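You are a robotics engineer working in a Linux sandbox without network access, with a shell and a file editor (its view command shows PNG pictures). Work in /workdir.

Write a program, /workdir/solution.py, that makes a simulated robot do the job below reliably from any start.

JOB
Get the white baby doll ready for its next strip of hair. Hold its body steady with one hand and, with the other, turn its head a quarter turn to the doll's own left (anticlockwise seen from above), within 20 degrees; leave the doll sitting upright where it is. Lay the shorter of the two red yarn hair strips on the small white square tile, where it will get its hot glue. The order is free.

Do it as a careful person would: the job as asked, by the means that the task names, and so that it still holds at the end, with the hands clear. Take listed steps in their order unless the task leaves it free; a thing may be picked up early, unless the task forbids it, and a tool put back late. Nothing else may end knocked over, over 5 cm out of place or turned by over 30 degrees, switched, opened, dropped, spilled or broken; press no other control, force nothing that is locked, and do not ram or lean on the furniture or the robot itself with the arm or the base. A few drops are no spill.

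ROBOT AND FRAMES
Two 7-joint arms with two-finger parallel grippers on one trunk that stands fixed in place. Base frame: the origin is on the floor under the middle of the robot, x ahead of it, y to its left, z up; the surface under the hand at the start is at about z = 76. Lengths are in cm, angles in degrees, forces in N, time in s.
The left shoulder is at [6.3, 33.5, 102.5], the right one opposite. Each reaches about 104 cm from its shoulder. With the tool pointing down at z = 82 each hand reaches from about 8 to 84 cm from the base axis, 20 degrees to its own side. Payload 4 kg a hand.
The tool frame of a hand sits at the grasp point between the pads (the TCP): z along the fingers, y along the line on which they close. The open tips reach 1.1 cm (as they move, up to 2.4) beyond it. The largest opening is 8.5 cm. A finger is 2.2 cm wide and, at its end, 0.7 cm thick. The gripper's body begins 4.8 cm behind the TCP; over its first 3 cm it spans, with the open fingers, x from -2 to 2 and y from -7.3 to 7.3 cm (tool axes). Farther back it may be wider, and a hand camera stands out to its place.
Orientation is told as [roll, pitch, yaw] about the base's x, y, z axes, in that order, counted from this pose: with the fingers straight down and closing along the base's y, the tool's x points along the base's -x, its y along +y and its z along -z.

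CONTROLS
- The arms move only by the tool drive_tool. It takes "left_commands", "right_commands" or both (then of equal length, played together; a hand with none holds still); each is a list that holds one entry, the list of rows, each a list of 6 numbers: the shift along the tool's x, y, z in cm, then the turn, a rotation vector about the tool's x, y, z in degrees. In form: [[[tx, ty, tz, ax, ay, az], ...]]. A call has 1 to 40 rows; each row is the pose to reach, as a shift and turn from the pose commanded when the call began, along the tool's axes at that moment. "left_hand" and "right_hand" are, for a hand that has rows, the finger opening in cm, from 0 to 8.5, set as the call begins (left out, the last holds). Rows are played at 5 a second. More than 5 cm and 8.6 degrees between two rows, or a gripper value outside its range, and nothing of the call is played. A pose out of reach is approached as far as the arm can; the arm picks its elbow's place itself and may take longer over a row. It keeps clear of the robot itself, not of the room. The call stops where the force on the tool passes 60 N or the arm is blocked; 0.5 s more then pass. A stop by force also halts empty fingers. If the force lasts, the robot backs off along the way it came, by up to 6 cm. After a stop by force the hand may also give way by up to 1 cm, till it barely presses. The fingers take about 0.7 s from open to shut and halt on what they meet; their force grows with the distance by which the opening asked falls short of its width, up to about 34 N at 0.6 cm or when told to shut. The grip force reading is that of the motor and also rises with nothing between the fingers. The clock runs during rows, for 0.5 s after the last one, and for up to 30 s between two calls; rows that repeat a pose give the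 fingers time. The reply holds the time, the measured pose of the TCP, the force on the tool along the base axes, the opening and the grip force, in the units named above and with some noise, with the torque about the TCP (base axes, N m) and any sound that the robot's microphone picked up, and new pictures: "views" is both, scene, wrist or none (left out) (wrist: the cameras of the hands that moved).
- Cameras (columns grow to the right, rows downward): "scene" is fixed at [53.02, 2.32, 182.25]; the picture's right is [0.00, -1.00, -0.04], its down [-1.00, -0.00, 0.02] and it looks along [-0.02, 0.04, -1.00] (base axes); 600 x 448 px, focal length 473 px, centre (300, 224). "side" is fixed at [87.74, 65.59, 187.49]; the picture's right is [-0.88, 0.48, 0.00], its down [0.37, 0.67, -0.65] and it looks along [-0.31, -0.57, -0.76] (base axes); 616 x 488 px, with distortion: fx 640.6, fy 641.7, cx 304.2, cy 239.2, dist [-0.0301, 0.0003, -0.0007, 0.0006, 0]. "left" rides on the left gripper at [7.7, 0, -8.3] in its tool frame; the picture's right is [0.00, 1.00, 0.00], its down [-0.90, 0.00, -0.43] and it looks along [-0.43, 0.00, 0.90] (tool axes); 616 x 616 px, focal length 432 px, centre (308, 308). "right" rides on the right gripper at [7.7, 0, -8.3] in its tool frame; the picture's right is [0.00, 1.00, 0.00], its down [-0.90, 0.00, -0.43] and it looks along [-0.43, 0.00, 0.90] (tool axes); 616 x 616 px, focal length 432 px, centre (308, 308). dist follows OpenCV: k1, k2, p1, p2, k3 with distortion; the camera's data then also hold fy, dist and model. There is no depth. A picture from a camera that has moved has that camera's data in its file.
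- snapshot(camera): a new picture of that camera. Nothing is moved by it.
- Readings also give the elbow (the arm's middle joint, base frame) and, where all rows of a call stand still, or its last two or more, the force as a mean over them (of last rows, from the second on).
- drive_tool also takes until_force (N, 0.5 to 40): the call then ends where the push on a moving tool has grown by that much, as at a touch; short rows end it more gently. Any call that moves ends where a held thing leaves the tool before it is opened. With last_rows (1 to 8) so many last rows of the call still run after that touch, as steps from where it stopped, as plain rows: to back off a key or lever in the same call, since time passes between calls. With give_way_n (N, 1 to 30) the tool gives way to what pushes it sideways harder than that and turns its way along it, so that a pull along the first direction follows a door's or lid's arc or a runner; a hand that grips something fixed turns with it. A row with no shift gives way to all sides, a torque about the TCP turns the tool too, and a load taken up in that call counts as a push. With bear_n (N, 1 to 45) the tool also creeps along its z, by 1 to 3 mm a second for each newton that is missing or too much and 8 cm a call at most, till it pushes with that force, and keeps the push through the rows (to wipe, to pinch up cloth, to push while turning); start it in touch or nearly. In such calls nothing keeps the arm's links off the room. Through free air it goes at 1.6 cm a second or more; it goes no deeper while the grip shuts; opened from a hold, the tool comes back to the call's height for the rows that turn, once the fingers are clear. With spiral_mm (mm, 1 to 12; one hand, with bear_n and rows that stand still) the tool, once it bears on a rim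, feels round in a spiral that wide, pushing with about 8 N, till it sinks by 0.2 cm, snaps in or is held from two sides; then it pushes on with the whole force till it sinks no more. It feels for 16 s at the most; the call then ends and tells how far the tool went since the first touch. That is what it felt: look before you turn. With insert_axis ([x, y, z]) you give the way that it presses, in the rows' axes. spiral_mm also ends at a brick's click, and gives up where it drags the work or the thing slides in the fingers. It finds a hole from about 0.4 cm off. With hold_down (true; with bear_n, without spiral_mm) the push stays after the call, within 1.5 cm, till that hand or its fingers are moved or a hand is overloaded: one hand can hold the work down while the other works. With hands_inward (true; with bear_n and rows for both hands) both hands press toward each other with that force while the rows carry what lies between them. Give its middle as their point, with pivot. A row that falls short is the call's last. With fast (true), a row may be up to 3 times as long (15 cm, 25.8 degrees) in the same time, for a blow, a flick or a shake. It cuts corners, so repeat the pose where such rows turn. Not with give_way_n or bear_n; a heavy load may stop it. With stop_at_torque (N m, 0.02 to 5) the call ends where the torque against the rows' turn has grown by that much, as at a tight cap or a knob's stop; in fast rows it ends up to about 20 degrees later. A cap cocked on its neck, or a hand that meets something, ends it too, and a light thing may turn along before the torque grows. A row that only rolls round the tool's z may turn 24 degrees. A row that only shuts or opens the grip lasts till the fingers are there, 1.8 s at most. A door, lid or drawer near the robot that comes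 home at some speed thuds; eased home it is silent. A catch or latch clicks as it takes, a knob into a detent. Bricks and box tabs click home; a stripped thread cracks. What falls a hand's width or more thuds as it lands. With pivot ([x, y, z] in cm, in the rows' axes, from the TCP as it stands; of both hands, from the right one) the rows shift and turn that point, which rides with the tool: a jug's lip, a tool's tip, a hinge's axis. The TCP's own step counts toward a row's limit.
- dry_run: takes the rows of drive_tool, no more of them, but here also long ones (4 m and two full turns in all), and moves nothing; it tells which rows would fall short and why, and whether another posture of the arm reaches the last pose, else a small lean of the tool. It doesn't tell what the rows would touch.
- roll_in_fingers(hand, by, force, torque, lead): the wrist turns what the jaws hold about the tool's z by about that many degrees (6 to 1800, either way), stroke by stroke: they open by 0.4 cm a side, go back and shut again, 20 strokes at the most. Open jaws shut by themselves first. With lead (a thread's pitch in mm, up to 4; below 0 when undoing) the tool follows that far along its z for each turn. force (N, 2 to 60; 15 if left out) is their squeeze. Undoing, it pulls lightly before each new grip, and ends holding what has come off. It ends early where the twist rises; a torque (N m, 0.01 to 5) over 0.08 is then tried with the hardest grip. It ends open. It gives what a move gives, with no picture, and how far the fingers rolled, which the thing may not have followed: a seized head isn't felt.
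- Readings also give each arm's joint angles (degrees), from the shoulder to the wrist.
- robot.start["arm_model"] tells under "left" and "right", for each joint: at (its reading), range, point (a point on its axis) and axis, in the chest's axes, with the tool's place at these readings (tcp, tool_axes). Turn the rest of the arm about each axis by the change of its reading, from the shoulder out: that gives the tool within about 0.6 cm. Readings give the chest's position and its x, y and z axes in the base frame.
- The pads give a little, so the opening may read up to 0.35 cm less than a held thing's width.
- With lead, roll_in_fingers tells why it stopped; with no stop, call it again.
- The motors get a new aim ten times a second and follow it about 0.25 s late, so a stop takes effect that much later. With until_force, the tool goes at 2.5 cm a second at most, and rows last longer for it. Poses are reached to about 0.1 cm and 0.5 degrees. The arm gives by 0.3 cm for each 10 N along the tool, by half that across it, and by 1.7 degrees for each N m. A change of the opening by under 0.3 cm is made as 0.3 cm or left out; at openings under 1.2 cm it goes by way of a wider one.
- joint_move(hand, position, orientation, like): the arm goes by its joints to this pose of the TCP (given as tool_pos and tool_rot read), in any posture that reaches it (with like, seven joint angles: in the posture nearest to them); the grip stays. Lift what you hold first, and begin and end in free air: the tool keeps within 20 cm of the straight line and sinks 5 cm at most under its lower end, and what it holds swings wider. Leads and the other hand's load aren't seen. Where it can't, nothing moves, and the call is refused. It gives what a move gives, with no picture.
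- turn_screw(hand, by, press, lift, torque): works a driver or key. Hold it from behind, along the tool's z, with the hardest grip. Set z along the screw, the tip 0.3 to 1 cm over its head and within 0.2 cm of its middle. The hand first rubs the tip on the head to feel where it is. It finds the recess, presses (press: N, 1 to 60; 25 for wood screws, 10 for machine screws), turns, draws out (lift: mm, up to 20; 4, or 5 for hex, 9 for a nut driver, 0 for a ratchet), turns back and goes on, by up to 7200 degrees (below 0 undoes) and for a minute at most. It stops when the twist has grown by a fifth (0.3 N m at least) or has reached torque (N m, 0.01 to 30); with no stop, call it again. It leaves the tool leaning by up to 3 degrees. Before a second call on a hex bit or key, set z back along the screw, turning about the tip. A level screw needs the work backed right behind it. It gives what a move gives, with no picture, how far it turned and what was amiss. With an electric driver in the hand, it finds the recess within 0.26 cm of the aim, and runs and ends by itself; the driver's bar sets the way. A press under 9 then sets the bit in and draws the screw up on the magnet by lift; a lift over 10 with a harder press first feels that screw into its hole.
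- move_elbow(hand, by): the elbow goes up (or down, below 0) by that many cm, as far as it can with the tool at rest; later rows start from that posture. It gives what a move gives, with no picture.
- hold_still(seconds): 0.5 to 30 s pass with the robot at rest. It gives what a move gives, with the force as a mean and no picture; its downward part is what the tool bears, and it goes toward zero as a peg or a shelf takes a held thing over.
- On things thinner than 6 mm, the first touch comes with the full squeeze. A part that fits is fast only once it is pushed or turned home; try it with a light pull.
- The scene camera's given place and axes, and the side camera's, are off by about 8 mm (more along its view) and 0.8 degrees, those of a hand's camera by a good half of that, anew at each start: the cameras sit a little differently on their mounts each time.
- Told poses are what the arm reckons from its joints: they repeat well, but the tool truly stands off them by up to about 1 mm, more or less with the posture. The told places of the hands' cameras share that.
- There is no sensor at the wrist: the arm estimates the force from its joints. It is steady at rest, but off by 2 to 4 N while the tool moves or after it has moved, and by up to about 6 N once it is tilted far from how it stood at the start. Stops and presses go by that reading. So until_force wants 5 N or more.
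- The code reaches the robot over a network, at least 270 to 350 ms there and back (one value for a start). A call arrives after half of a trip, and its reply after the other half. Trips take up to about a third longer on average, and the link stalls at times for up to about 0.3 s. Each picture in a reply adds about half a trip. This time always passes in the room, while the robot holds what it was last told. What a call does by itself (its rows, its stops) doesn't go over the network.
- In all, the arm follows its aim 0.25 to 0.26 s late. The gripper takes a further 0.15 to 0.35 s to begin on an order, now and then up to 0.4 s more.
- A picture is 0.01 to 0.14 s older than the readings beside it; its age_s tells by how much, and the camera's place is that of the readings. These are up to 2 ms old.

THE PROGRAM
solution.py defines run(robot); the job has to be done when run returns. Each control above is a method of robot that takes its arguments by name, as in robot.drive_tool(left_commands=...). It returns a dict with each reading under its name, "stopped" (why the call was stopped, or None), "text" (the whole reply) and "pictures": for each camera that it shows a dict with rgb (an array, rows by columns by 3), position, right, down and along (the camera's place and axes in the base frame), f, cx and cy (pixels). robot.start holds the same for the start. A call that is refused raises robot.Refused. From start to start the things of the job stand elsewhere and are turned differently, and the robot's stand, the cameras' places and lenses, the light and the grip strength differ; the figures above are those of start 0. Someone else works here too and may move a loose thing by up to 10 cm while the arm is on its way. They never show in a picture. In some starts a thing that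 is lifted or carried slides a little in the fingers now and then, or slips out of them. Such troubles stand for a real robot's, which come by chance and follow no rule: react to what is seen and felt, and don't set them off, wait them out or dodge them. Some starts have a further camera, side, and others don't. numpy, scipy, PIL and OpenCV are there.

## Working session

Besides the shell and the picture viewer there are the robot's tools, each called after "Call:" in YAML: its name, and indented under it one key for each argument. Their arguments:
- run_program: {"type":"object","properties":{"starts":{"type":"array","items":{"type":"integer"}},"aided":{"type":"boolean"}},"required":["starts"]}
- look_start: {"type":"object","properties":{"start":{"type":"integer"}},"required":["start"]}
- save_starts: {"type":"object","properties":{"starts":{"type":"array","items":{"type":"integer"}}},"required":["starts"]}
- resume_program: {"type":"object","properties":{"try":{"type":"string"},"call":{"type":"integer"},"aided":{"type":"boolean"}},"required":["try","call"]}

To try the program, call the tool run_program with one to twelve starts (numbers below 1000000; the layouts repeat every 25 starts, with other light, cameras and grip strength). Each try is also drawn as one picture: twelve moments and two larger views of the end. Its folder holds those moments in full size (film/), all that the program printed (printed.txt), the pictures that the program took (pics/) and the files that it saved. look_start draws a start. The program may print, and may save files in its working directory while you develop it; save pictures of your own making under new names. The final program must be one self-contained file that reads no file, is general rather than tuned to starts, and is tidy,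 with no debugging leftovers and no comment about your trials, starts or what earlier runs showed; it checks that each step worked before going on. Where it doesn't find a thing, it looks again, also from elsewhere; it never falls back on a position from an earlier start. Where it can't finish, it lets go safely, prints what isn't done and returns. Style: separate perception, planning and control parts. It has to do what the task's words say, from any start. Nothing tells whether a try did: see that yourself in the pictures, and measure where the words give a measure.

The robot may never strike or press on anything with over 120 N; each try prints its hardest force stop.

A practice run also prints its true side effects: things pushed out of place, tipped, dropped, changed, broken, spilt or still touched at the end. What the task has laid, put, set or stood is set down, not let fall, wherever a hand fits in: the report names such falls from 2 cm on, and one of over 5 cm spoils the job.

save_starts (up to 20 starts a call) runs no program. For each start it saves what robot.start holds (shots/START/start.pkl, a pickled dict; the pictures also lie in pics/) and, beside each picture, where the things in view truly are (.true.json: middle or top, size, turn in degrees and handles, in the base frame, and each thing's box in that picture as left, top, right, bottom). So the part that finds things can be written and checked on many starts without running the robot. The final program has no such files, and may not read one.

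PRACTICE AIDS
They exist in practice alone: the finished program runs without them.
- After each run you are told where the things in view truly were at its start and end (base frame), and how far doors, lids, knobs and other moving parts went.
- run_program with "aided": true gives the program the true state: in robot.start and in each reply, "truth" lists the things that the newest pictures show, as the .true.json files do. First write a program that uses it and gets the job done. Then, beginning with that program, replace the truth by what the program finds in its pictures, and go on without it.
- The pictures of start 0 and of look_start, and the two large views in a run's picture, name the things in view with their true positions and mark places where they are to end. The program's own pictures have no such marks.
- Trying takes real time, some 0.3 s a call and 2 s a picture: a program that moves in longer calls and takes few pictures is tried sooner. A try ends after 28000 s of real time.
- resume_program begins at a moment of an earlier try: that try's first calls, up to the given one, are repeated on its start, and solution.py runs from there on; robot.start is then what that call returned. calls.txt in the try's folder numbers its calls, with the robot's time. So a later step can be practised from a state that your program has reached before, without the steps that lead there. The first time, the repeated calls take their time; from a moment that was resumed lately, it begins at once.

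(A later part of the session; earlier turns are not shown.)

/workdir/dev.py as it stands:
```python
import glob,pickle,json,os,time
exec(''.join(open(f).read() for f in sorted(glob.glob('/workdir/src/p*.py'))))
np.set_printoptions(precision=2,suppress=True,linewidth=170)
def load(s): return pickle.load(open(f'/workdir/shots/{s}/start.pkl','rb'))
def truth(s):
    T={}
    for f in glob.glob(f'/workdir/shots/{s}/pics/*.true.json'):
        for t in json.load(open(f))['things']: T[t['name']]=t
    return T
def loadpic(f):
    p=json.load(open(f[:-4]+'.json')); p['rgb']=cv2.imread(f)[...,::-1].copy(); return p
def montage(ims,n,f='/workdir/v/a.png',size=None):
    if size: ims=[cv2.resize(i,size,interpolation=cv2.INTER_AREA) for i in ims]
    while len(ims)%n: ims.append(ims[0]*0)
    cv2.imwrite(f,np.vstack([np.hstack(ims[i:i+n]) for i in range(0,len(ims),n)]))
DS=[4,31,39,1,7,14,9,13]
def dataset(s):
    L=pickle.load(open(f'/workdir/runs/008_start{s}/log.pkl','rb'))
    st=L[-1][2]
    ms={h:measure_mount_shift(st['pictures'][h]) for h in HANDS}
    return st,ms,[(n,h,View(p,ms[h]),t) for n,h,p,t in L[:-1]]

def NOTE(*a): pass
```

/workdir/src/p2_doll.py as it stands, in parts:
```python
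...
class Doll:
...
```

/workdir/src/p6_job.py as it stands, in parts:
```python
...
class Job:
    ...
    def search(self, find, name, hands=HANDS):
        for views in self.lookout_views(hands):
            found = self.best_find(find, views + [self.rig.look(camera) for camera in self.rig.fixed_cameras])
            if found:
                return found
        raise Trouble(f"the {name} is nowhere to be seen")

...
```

View /workdir/runs/010_start39/film.png

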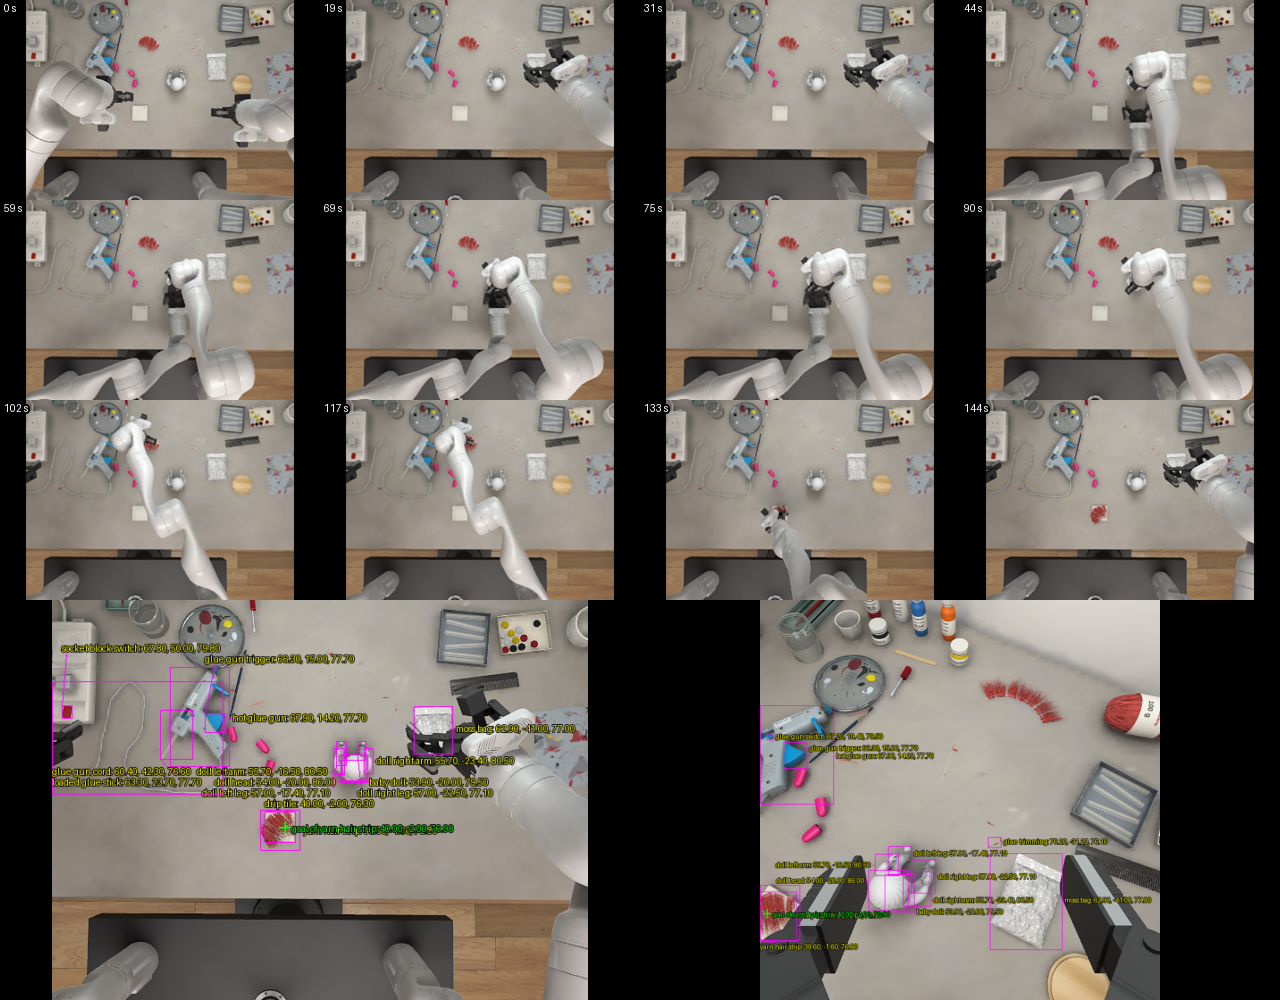

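Call:
run_program:
  starts: [101,102,103,104,105,106]

```text
start 101: the program ran to its end; ended at 138 s after 52 calls; force stops 0; side effects: none; picture: runs/011_start101/film.png
truly, at the start (base frame, cm): baby doll middle [58.8, -10.0, 79.5], turned -90.0 degrees; doll head middle [59.0, -10.0, 86.0], turned to -0.0 degrees (shut 0.0, open 90.0); yarn hair strip middle [80.3, 3.6, 76.1], its own corners [[79.2, 9.2, 76.1], [77.0, 0.7, 76.1], [83.5, 1.0, 76.1], [84.0, 6.7, 76.1]], 100% lying open; drip tile middle [45.0, 8.0, 76.3], turned -90.0 degrees; doll right arm middle [60.6, -13.5, 80.5], turned to -0.0 degrees (shut 0.0, open 60.0); doll left arm middle [60.6, -6.5, 80.5], turned to -0.0 degrees (shut 0.0, open 60.0)
truly, at the end (base frame, cm): baby doll middle [58.9, -9.9, 79.5], turned -90.0 degrees; doll head middle [59.1, -9.9, 86.0], turned to 89.8 degrees (shut 0.0, open 90.0); yarn hair strip middle [44.7, 8.4, 76.8], its own corners [[46.5, 13.4, 77.5], [40.4, 7.7, 76.7], [46.3, 4.6, 76.7], [49.3, 9.2, 77.1]], 100% lying open; drip tile middle [45.0, 8.0, 76.3], turned -90.0 degrees; glue gun switch middle [72.3, 29.4, 79.5], slid to 0.8 (shut 0.0, open 0.8); doll right arm middle [60.7, -13.3, 80.5], turned to -0.0 degrees (shut 0.0, open 60.0); loaded glue stick middle [68.3, 33.6, 77.7], slid to 0.0 (shut 0.0, open 11.0); moss bag middle [67.9, -31.0, 77.0]; glue gun trigger middle [71.3, 24.9, 77.7], turned to -0.0 degrees (shut 0.0, open 17.0); hot glue gun middle [72.9, 24.2, 77.7], turned -30.0 degrees; display base middle [60.0, -43.5, 76.6], turned -90.0 degrees; silicone finger cap middle [68.0, 20.1, 76.7], turned -161.0 degrees; doll left arm middle [60.7, -6.4, 80.5], turned to -0.0 degrees (shut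 0.0, open 60.0); doll right leg middle [62.0, -12.4, 77.1], turned to 0.1 degrees (shut 0.0, open 80.0)
truly, parts that move: doll head turns from 0 (shut) to 90 (open) degrees: -0 at the start, -0 to 89.8 on the way, 89.8 at the end; doll right arm turns from 0 (shut) to 60 (open) degrees: -0 at the start, -0 to -0 on the way, -0 at the end; doll left arm turns from 0 (shut) to 60 (open) degrees: -0 at the start, -0 to -0 on the way, -0 at the end; glue gun switch slides from 0 (shut) to 8 (open) mm: 8 at the start, 8 to 8 on the way, 8 at the end; loaded glue stick slides from 0 (shut) to 110 (open) mm: 0 at the start, 0 to 0 on the way, 0 at the end; glue gun trigger turns from 0 (shut) to 17 (open) degrees: -0 at the start, -0 to -0 on the way, -0 at the end; doll right leg turns from 0 (shut) to 80 (open) degrees: -0 at the start, -0 to 0.1 on the way, 0.1 at the end; doll left leg turns from 0 (shut) to 80 (open) degrees: -0 at the start, -0 to -0 on the way, 0 at the end
Done.

start 102: the program ran to its end; ended at 151 s after 54 calls; force stops 0; side effects: none; picture: runs/011_start102/film.png
truly, at the start (base frame, cm): baby doll middle [53.8, -10.0, 79.5], turned -90.0 degrees; doll head middle [54.0, -10.0, 86.0], turned to -0.0 degrees (shut 0.0, open 90.0); yarn hair strip middle [75.3, 3.6, 76.1], its own corners [[74.2, 9.2, 76.1], [72.0, 0.7, 76.1], [78.5, 1.0, 76.1], [79.0, 6.7, 76.1]], 100% lying open; drip tile middle [40.0, 8.0, 76.3], turned -90.0 degrees; doll right arm middle [55.6, -13.5, 80.5], turned to -0.0 degrees (shut 0.0, open 60.0); doll left arm middle [55.6, -6.5, 80.5], turned to -0.0 degrees (shut 0.0, open 60.0); silicone finger cap middle [54.8, 10.7, 76.7], turned 161.0 degrees
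truly, at the end (base frame, cm): baby doll middle [53.9, -10.0, 79.5], turned -90.0 degrees; doll head middle [54.1, -10.0, 86.0], turned to 90.0 degrees (shut 0.0, open 90.0); yarn hair strip middle [39.8, 8.0, 76.8], its own corners [[41.5, 12.9, 77.7], [35.5, 7.1, 76.7], [41.5, 4.2, 76.7], [44.3, 9.0, 76.9]], 100% lying open; drip tile middle [40.0, 8.0, 76.3], turned -90.0 degrees; loaded glue stick middle [63.3, 33.6, 77.7], slid to 0.0 (shut 0.0, open 11.0); doll right arm middle [55.8, -13.4, 80.5], turned to -0.0 degrees (shut 0.0, open 60.0); moss bag middle [62.9, -31.0, 77.0]; hot glue gun middle [67.9, 24.2, 77.7], turned -30.0 degrees; glue gun trigger middle [66.3, 24.9, 77.7], turned to -0.0 degrees (shut 0.0, open 17.0); silicone finger cap middle [63.0, 20.1, 76.7], turned -161.0 degrees; display base middle [55.0, -43.5, 76.6], turned -90.0 degrees; glue gun stand middle [73.7, 22.5, 77.7], turned to 0.0 degrees (shut 70.0, open 0.0); doll left arm middle [55.8, -6.5, 80.5], turned to -0.0 degrees (shut 0.0, open 60.0); doll right leg middle [57.0, -12.5, 77.1], turned to -0.0 degrees (shut 0.0, open 80.0); glue trimming middle [70.2, -21.2, 76.1], its own corners [[68.8, -20.0, 76.1], [70.3, -21.8, 76.1], [71.4, -22.0, 76.1], [71.5, -21.3, 76.1]], 100% lying open; silicone finger cap middle [60.0, 12.3, 76.7], turned -137.0 degrees
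truly, parts that move: doll head turns from 0 (shut) to 90 (open) degrees: -0 at the start, -0.1 to 90 on the way, 90 at the end; doll right arm turns from 0 (shut) to 60 (open) degrees: -0 at the start, -0 to -0 on the way, -0 at the end; doll left arm turns from 0 (shut) to 60 (open) degrees: -0 at the start, -0 to -0 on the way, -0 at the end; glue gun switch slides from 0 (shut) to 8 (open) mm: 8 at the start, 8 to 8 on the way, 8 at the end; loaded glue stick slides from 0 (shut) to 110 (open) mm: 0 at the start, 0 to 0 on the way, 0 at the end; glue gun trigger turns from 0 (shut) to 17 (open) degrees: -0 at the start, -0 to -0 on the way, -0 at the end; glue gun stand turns from 70 (shut) to 0 (open) degrees: 0 at the start, 0 to 0 on the way, 0 at the end; doll right leg turns from 0 (shut) to 80 (open) degrees: -0 at the start, -0 to -0 on the way, -0 at the end
Done.

start 103: the program ran to its end; ended at 139 s after 53 calls; force stops 0; side effects: none; picture: runs/011_start103/film.png
truly, at the start (base frame, cm): baby doll middle [58.8, -20.0, 79.5], turned -90.0 degrees; doll head middle [59.0, -20.0, 86.0], turned to -0.0 degrees (shut 0.0, open 90.0); yarn hair strip middle [80.3, -6.4, 76.1], its own corners [[79.2, -0.8, 76.1], [77.0, -9.3, 76.1], [83.5, -9.0, 76.1], [84.0, -3.3, 76.1]], 100% lying open; drip tile middle [45.0, -2.0, 76.3], turned -90.0 degrees; silicone finger cap middle [59.8, 0.7, 76.7], turned 161.0 degrees; silicone finger cap middle [65.0, 2.3, 76.7], turned -137.0 degrees; silicone finger cap middle [68.0, 10.1, 76.7], turned -161.0 degrees; doll left arm middle [60.6, -16.5, 80.5], turned to -0.0 degrees (shut 0.0, open 60.0); glue gun trigger middle [71.3, 14.9, 77.7], turned to -0.0 degrees (shut 0.0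, open 17.0); glue gun switch middle [72.3, 19.4, 79.5], slid to 0.8 (shut 0.0, open 0.8); loaded glue stick middle [68.3, 23.6, 77.7], slid to 0.0 (shut 0.0, open 11.0); hot glue gun middle [72.9, 14.2, 77.7], turned -30.0 degrees; doll left leg middle [61.9, -17.5, 77.1], turned to -0.0 degrees (shut 0.0, open 80.0); doll right arm middle [60.6, -23.5, 80.5], turned to -0.0 degrees (shut 0.0, open 60.0)
truly, at the end (base frame, cm): baby doll middle [58.8, -20.0, 79.5], turned -90.0 degrees; doll head middle [59.0, -20.0, 86.0], turned to 89.8 degrees (shut 0.0, open 90.0); yarn hair strip middle [46.0, -1.2, 76.7], its own corners [[40.6, -1.7, 76.8], [48.8, -4.4, 76.7], [48.5, 2.1, 76.7], [43.0, 2.2, 76.9]], 100% lying open; drip tile middle [45.0, -2.0, 76.3], turned -90.0 degrees; doll right arm middle [60.6, -23.5, 80.5], turned to -0.0 degrees (shut 0.0, open 60.0); doll left arm middle [60.6, -16.5, 80.5], turned to -0.0 degrees (shut 0.0, open 60.0); doll right leg middle [61.9, -22.5, 77.1], turned to 0.0 degrees (shut 0.0, open 80.0); loaded glue stick middle [68.3, 23.6, 77.7], slid to 0.0 (shut 0.0, open 11.0); glue gun switch middle [72.3, 19.4, 79.5], slid to 0.8 (shut 0.0, open 0.8); doll left leg middle [61.9, -17.4, 77.1], turned to 0.0 degrees (shut 0.0, open 80.0); moss bag middle [67.9, -41.0, 77.0]; glue gun cord middle [65.4, 42.3, 76.6]; hot glue gun middle [72.9, 14.2, 77.7], turned -30.0 degrees
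truly, parts that move: doll head turns from 0 (shut) to 90 (open) degrees: -0 at the start, -0.1 to 89.8 on the way, 89.8 at the end; doll left arm turns from 0 (shut) to 60 (open) degrees: -0 at the start, -0 to -0 on the way, -0 at the end; glue gun trigger turns from 0 (shut) to 17 (open) degrees: -0 at the start, -0 to -0 on the way, -0 at the end; glue gun switch slides from 0 (shut) to 8 (open) mm: 8 at the start, 8 to 8 on the way, 8 at the end; loaded glue stick slides from 0 (shut) to 110 (open) mm: 0 at the start, 0 to 0 on the way, 0 at the end; doll left leg turns from 0 (shut) to 80 (open) degrees: -0 at the start, -0 to -0 on the way, 0 at the end; doll right arm turns from 0 (shut) to 60 (open) degrees: -0 at the start, -0 to -0 on the way, -0 at the end; doll right leg turns from 0 (shut) to 80 (open) degrees: -0 at the start, -0 to 0.1 on the way, 0 at the end
Done.

start 104: the program ran to its end; ended at 156 s after 55 calls; force stops 0; side effects: none; picture: runs/011_start104/film.png
truly, at the start (base frame, cm): baby doll middle [58.8, -15.0, 79.5], turned -90.0 degrees; doll head middle [59.0, -15.0, 86.0], turned to -0.0 degrees (shut 0.0, open 90.0); yarn hair strip middle [80.3, -1.4, 76.1], its own corners [[79.2, 4.2, 76.1], [77.0, -4.3, 76.1], [83.5, -4.0, 76.1], [84.0, 1.7, 76.1]], 100% lying open; drip tile middle [45.0, 3.0, 76.3], turned -90.0 degrees; silicone finger cap middle [59.8, 5.7, 76.7], turned 161.0 degrees; doll right arm middle [60.6, -18.5, 80.5], turned to -0.0 degrees (shut 0.0, open 60.0); silicone finger cap middle [65.0, 7.3, 76.7], turned -137.0 degrees; silicone finger cap middle [68.0, 15.1, 76.7], turned -161.0 degrees; doll left arm middle [60.6, -11.5, 80.5], turned to -0.0 degrees (shut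 0.0, open 60.0); glue gun trigger middle [71.3, 19.9, 77.7], turned to -0.0 degrees (shut 0.0, open 17.0); glue gun switch middle [72.3, 24.4, 79.5], slid to 0.8 (shut 0.0, open 0.8)
truly, at the end (base frame, cm): baby doll middle [58.9, -14.9, 79.5], turned -91.0 degrees; doll head middle [59.1, -14.9, 86.0], turned to 89.9 degrees (shut 0.0, open 90.0); yarn hair strip middle [45.1, 3.1, 76.8], its own corners [[40.0, 4.7, 77.4], [46.1, -1.1, 76.7], [48.8, 5.0, 76.7], [43.9, 7.7, 77.0]], 100% lying open; drip tile middle [45.0, 3.0, 76.3], turned -90.0 degrees; doll right arm middle [60.7, -18.4, 80.5], turned to -0.0 degrees (shut 0.0, open 60.0); glue gun switch middle [72.3, 24.4, 79.5], slid to 0.8 (shut 0.0, open 0.8); loaded glue stick middle [68.3, 28.6, 77.7], slid to 0.0 (shut 0.0, open 11.0); doll left arm middle [60.8, -11.5, 80.5], turned to -0.0 degrees (shut 0.0, open 60.0); moss bag middle [67.9, -36.0, 77.0]; doll right leg middle [61.9, -17.5, 77.1], turned to 0.1 degrees (shut 0.0, open 80.0); hot glue gun middle [72.9, 19.2, 77.7], turned -30.0 degrees; glue gun trigger middle [71.3, 19.9, 77.7], turned to -0.0 degrees (shut 0.0, open 17.0); doll left leg middle [62.0, -12.4, 77.1], turned to 0.0 degrees (shut 0.0, open 80.0); silicone finger cap middle [68.0, 15.1, 76.7], turned -161.0 degrees
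truly, parts that move: doll head turns from 0 (shut) to 90 (open) degrees: -0 at the start, -0.1 to 89.9 on the way, 89.9 at the end; doll right arm turns from 0 (shut) to 60 (open) degrees: -0 at the start, -0 to -0 on the way, -0 at the end; doll left arm turns from 0 (shut) to 60 (open) degrees: -0 at the start, -0 to -0 on the way, -0 at the end; glue gun trigger turns from 0 (shut) to 17 (open) degrees: -0 at the start, -0 to -0 on the way, -0 at the end; glue gun switch slides from 0 (shut) to 8 (open) mm: 8 at the start, 8 to 8 on the way, 8 at the end; loaded glue stick slides from 0 (shut) to 110 (open) mm: 0 at the start, 0 to 0 on the way, 0 at the end; doll right leg turns from 0 (shut) to 80 (open) degrees: -0 at the start, -0 to 0.1 on the way, 0.1 at the end; doll left leg turns from 0 (shut) to 80 (open) degrees: -0 at the start, -0 to -0 on the way, 0 at the end
Done.

start 105: the program ran to its end; ended at 150 s after 55 calls; force stops 0; side effects: none; picture: runs/011_start105/film.png
truly, at the start (base frame, cm): baby doll middle [53.8, -10.0, 79.5], turned -90.0 degrees; doll head middle [54.0, -10.0, 86.0], turned to -0.0 degrees (shut 0.0, open 90.0); yarn hair strip middle [75.3, 3.6, 76.1], its own corners [[74.2, 9.2, 76.1], [72.0, 0.7, 76.1], [78.5, 1.0, 76.1], [79.0, 6.7, 76.1]], 100% lying open; drip tile middle [40.0, 8.0, 76.3], turned -90.0 degrees; silicone finger cap middle [54.8, 10.7, 76.7], turned 161.0 degrees; doll right arm middle [55.6, -13.5, 80.5], turned to -0.0 degrees (shut 0.0, open 60.0); silicone finger cap middle [60.0, 12.3, 76.7], turned -137.0 degrees; doll left arm middle [55.6, -6.5, 80.5], turned to -0.0 degrees (shut 0.0, open 60.0); silicone finger cap middle [63.0, 20.1, 76.7], turned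 -161.0 degrees; doll right leg middle [56.9, -12.6, 77.1], turned to -0.0 degrees (shut 0.0, open 80.0); glue gun trigger middle [66.3, 24.9, 77.7], turned to -0.0 degrees (shut 0.0, open 17.0); glue gun switch middle [67.3, 29.4, 79.5], slid to 0.8 (shut 0.0, open 0.8); doll left leg middle [56.9, -7.5, 77.1], turned to -0.0 degrees (shut 0.0, open 80.0); hot glue gun middle [67.9, 24.2, 77.7], turned -30.0 degrees; loaded glue stick middle [63.3, 33.6, 77.7], slid to 0.0 (shut 0.0, open 11.0)
truly, at the end (base frame, cm): baby doll middle [53.9, -10.1, 79.5], turned -91.0 degrees; doll head middle [54.1, -10.2, 86.0], turned to 90.0 degrees (shut 0.0, open 90.0); yarn hair strip middle [40.2, 8.5, 76.8], its own corners [[41.6, 13.7, 76.9], [36.0, 7.4, 76.7], [42.1, 4.9, 76.7], [44.4, 9.3, 76.6]], 100% lying open; drip tile middle [40.0, 8.0, 76.3], turned -90.0 degrees; glue gun switch middle [67.3, 29.4, 79.5], slid to 0.8 (shut 0.0, open 0.8); loaded glue stick middle [63.3, 33.6, 77.7], slid to 0.0 (shut 0.0, open 11.0); doll right arm middle [55.7, -13.6, 80.5], turned to -0.0 degrees (shut 0.0, open 60.0); moss bag middle [62.9, -31.0, 77.0]; hot glue gun middle [67.9, 24.2, 77.7], turned -30.0 degrees; glue gun trigger middle [66.3, 24.9, 77.7], turned to -0.0 degrees (shut 0.0, open 17.0); silicone finger cap middle [63.0, 20.1, 76.7], turned -161.0 degrees; display base middle [55.0, -43.5, 76.6], turned -90.0 degrees; glue gun stand middle [73.7, 22.5, 77.7], turned to 0.0 degrees (shut 70.0, open 0.0); doll left arm middle [55.8, -6.7, 80.5], turned to -0.0 degrees (shut 0.0, open 60.0); doll right leg middle [57.0, -12.8, 77.1], turned to 0.0 degrees (shut 0.0, open 80.0); glue trimming middle [70.2, -21.2, 76.1], its own corners [[68.8, -20.0, 76.1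], [70.3, -21.8, 76.1], [71.4, -22.0, 76.1], [71.5, -21.3, 76.1]], 100% lying open
truly, parts that move: doll head turns from 0 (shut) to 90 (open) degrees: -0 at the start, -0.1 to 90 on the way, 90 at the end; doll right arm turns from 0 (shut) to 60 (open) degrees: -0 at the start, -0 to -0 on the way, -0 at the end; doll left arm turns from 0 (shut) to 60 (open) degrees: -0 at the start, -0 to -0 on the way, -0 at the end; doll right leg turns from 0 (shut) to 80 (open) degrees: -0 at the start, -0 to -0 on the way, 0 at the end; glue gun trigger turns from 0 (shut) to 17 (open) degrees: -0 at the start, -0 to -0 on the way, -0 at the end; glue gun switch slides from 0 (shut) to 8 (open) mm: 8 at the start, 8 to 8 on the way, 8 at the end; doll left leg turns from 0 (shut) to 80 (open) degrees: -0 at the start, -0 to -0 on the way, 0 at the end; loaded glue stick slides from 0 (shut) to 110 (open) mm: 0 at the start, 0 to 0 on the way, 0 at the end
Done.

start 106: the program ran to its end; ended at 147 s after 54 calls; force stops 0; side effects: none; picture: runs/011_start106/film.png
truly, at the start (base frame, cm): baby doll middle [53.8, -5.0, 79.5], turned -90.0 degrees; doll head middle [54.0, -5.0, 86.0], turned to -0.0 degrees (shut 0.0, open 90.0); yarn hair strip middle [75.3, 8.6, 76.1], its own corners [[74.2, 14.2, 76.1], [72.0, 5.7, 76.1], [78.5, 6.0, 76.1], [79.0, 11.7, 76.1]], 100% lying open; drip tile middle [40.0, 13.0, 76.3], turned -90.0 degrees; doll right arm middle [55.6, -8.5, 80.5], turned to -0.0 degrees (shut 0.0, open 60.0); doll left arm middle [55.6, -1.5, 80.5], turned to -0.0 degrees (shut 0.0, open 60.0); doll right leg middle [56.9, -7.6, 77.1], turned to -0.0 degrees (shut 0.0, open 80.0); doll left leg middle [56.9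, -2.5, 77.1], turned to -0.0 degrees (shut 0.0, open 80.0); silicone finger cap middle [54.8, 15.7, 76.7], turned 161.0 degrees; moss bag middle [62.9, -26.0, 77.0]; display base middle [55.0, -38.5, 76.6], turned -90.0 degrees; silicone finger cap middle [60.0, 17.3, 76.7], turned -137.0 degrees; silicone finger cap middle [63.0, 25.1, 76.7], turned -161.0 degrees; glue trimming middle [70.2, -16.2, 76.1], its own corners [[68.8, -15.0, 76.1], [70.3, -16.8, 76.1], [71.4, -17.0, 76.1], [71.5, -16.3, 76.1]], 100% lying open
truly, at the end (base frame, cm): baby doll middle [54.0, -5.0, 79.5], turned -92.0 degrees; doll head middle [54.2, -5.0, 86.0], turned to 90.0 degrees (shut 0.0, open 90.0); yarn hair strip middle [40.0, 13.7, 76.8], its own corners [[41.7, 18.7, 76.7], [35.9, 12.7, 76.7], [41.9, 10.0, 76.7], [44.3, 14.3, 76.7]], 100% lying open; drip tile middle [40.0, 13.0, 76.3], turned -90.0 degrees; glue gun trigger middle [66.3, 29.9, 77.7], turned to -0.0 degrees (shut 0.0, open 17.0); hot glue gun middle [67.9, 29.2, 77.7], turned -30.0 degrees; loaded glue stick middle [63.3, 38.6, 77.7], slid to 0.0 (shut 0.0, open 11.0); moss bag middle [62.9, -26.0, 77.0]; silicone finger cap middle [63.0, 25.1, 76.7], turned -161.0 degrees; display base middle [55.0, -38.5, 76.6], turned -90.0 degrees; silicone finger cap middle [60.0, 17.3, 76.7], turned -137.0 degrees; glue gun stand middle [73.7, 27.5, 77.7], turned to 0.0 degrees (shut 70.0, open 0.0); doll right arm middle [55.7, -8.5, 80.5], turned to -0.0 degrees (shut 0.0, open 60.0); silicone finger cap middle [54.8, 15.7, 76.7], turned 161.0 degrees
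truly, parts that move: doll head turns from 0 (shut) to 90 (open) degrees: -0 at the start, -0.1 to 90 on the way, 90 at the end; doll right arm turns from 0 (shut) to 60 (open) degrees: -0 at the start, -0 to -0 on the way, -0 at the end; doll left arm turns from 0 (shut) to 60 (open) degrees: -0 at the start, -0 to -0 on the way, -0 at the end; doll right leg turns from 0 (shut) to 80 (open) degrees: -0 at the start, -0 to 0.2 on the way, 0 at the end; doll left leg turns from 0 (shut) to 80 (open) degrees: -0 at the start, -0 to -0 on the way, 0 at the end; glue gun switch slides from 0 (shut) to 8 (open) mm: 8 at the start, 8 to 8 on the way, 8 at the end; glue gun trigger turns from 0 (shut) to 17 (open) degrees: -0 at the start, -0 to -0 on the way, -0 at the end; loaded glue stick slides from 0 (shut) to 110 (open) mm: 0 at the start, 0 to 0 on the way, 0 at the end
Done.
```

```bash
cd /workdir; cat > margins.py <<'E'
import sys,re,glob
for d in sorted(glob.glob('runs/%s*'%sys.argv[1])):
    L=open(d+'/notes.txt').read().splitlines()
    doll=[float(re.search(r's(0\.\d+)',l).group(1)) for l in L if 'Doll(' in l]
    tile=[re.search(r's(-?\d\.\d+)',l).group(1) for l in L if l.startswith('tile')][-3:]
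    ear=[(round(float(l.split()[2])/float(l.split()[3]),1),l.split()[2]) for l in L if l.startswith('ear')]
    ht=[l.split()[2] for l in L if l.startswith('head turn')]
    gaps=[re.search(r'gap (\S+)',l).group(1) for l in L if l.startswith('play') and float(re.search(r'gap (\S+)',l).group(1))<1]
    print(d[5:],'doll %.2f-%.2f'%(min(doll),max(doll)),'tile',*tile,'ear',ear,ht,'gaps',*gaps,'joints',sum('joints' in l for l in L),[l[5:] for l in L if l.startswith('laid')],[l[10:] for l in L if l.startswith('as bef')])
E
python3 margins.py 011; ls runs/011_start101
```

```text
011_start101 doll 0.46-0.51 tile 0.87 0.72 0.69 ear [(4.9, '0.0461')] ['88.6'] gaps 0.28 0.28 0.28 0.28 joints 1 ['[ 0.05  0.28 -0.4 ] 0.958 0.854'] ['42.8 1']
011_start102 doll 0.45-0.50 tile 0.84 0.73 0.61 ear [(6.1, '0.0531')] ['90.9'] gaps 0.35 0.29 0.29 0.29 joints 3 ['[ 0.09 -0.19 -0.4 ] 0.958 0.881'] ['43.3 1']
011_start103 doll 0.49-0.52 tile 0.89 0.91 0.68 ear [(6.2, '0.0527')] ['89.4'] gaps 0.19 0.19 0.17 0.17 joints 2 ['[ 1.07  1.35 -0.4 ] 0.93 0.706'] ['43.3 1']
011_start104 doll 0.47-0.51 tile 0.86 0.66 0.46 ear [(8.8, '0.0441')] ['93'] gaps 0.32 0.32 0.32 0.32 joints 2 ['[ 0.36  0.79 -0.4 ] 0.925 0.853'] ['42 1']
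011_start105 doll 0.49-0.53 tile 0.83 0.73 0.70 ear [(5.0, '0.0502')] ['86.6'] gaps 0.33 0.3 0.3 0.3 joints 4 ['[ 0.65  0.45 -0.4 ] 0.956 0.839'] ['43.6 1']
011_start106 doll 0.45-0.53 tile 0.89 0.72 0.79 ear [(10.4, '0.0485')] ['94.5'] gaps 0.32 0.29 0.29 0.29 joints 3 ['[ 0.43  0.57 -0.4 ] 0.951 0.846'] ['43.9 1']
calls.txt
film
film.png
notes.txt
pics
printed.txt
solution.py
```

```bash
cd /workdir; grep -A22 '^pinch' runs/011_start103/notes.txt | cut -c1-130 | grep -v '^play.* 6 ' ; python3 - <<'E'
from dev import *
ims=[]
for s in (103,104,102):
    fs=sorted(glob.glob(f'runs/011_start{s}/pics/*.png'))[-4:]
    ims+=[cv2.imread(f) for f in fs[:3]]
montage([ims[i] for i in (0,1,2,4,5,7,8)],4,size=(330,330))
E
```

```text
pinch right [81.69 -3.5  76.2 ] -2.28 20 8.41
play right 7 None [81.93, -3.56, 82.36] q [ 25  75   0  19   9  68 -29] F [0.1, 0.3, 1.0] gap 8.52 0.1 t 99.5 None
as before 43.3 1
play right 3 None [81.89, -3.4, 80.12] q [ 25  76   1  21   9  66 -30] F [0.8, -0.1, 0.8] gap 2.21 0 t 105 None
play right 13 None [81.97, -3.4, 78.8] q [ 25  76   1  22   9  64 -30] F [0.2, 0.0, 2.4] gap 2.21 0.1 t 108 stopped in row 10 (rig
play right 8 0 [82.24, -3.43, 78.79] q [ 24  77   1  20   9  65 -30] F [-0.7, 0.6, 8.1] gap 0.19 28.6 t 111 None
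play right 11 None [80.91, -6.34, 87.94] q [ 23  66   0  28   9  68 -27] F [0.1, 0.1, 1.0] gap 0.19 27.6 t 114 None
play right 25 None [49.81, -6.92, 88.41] q [  4  32 -29 106   7  29  28] F [-2.2, 0.7, -0.1] gap 0.17 27.9 t 120 None
tile Tile([45.1  -2.14] h0 s0.91)
play right 19 None [43.17, 0.15, 79.61] q [ 26  38 -15 115  10  10  14] F [-1.2, 0.0, 0.0] gap 0.17 28 t 125 None
play right 5 None [41.8, -4.83, 93.04] q [ 27  21 -15 105   8  44  -7] F [-0.2, 2.0, 0.7] gap 8.52 0.1 t 134 None
close Strip([46.09 -0.75] A51 L10.2 h160 True)
tile Tile([45.02 -2.1 ] h0 s0.68)
laid [ 1.07  1.35 -0.4 ] 0.93 0.706
play right 10 None [57.97, -30.03, 117.98] q [-14   3  -1  95 -36  51  56] F [-0.5, -0.7, 0.9] gap 8.52 0.1 t 139 None
```

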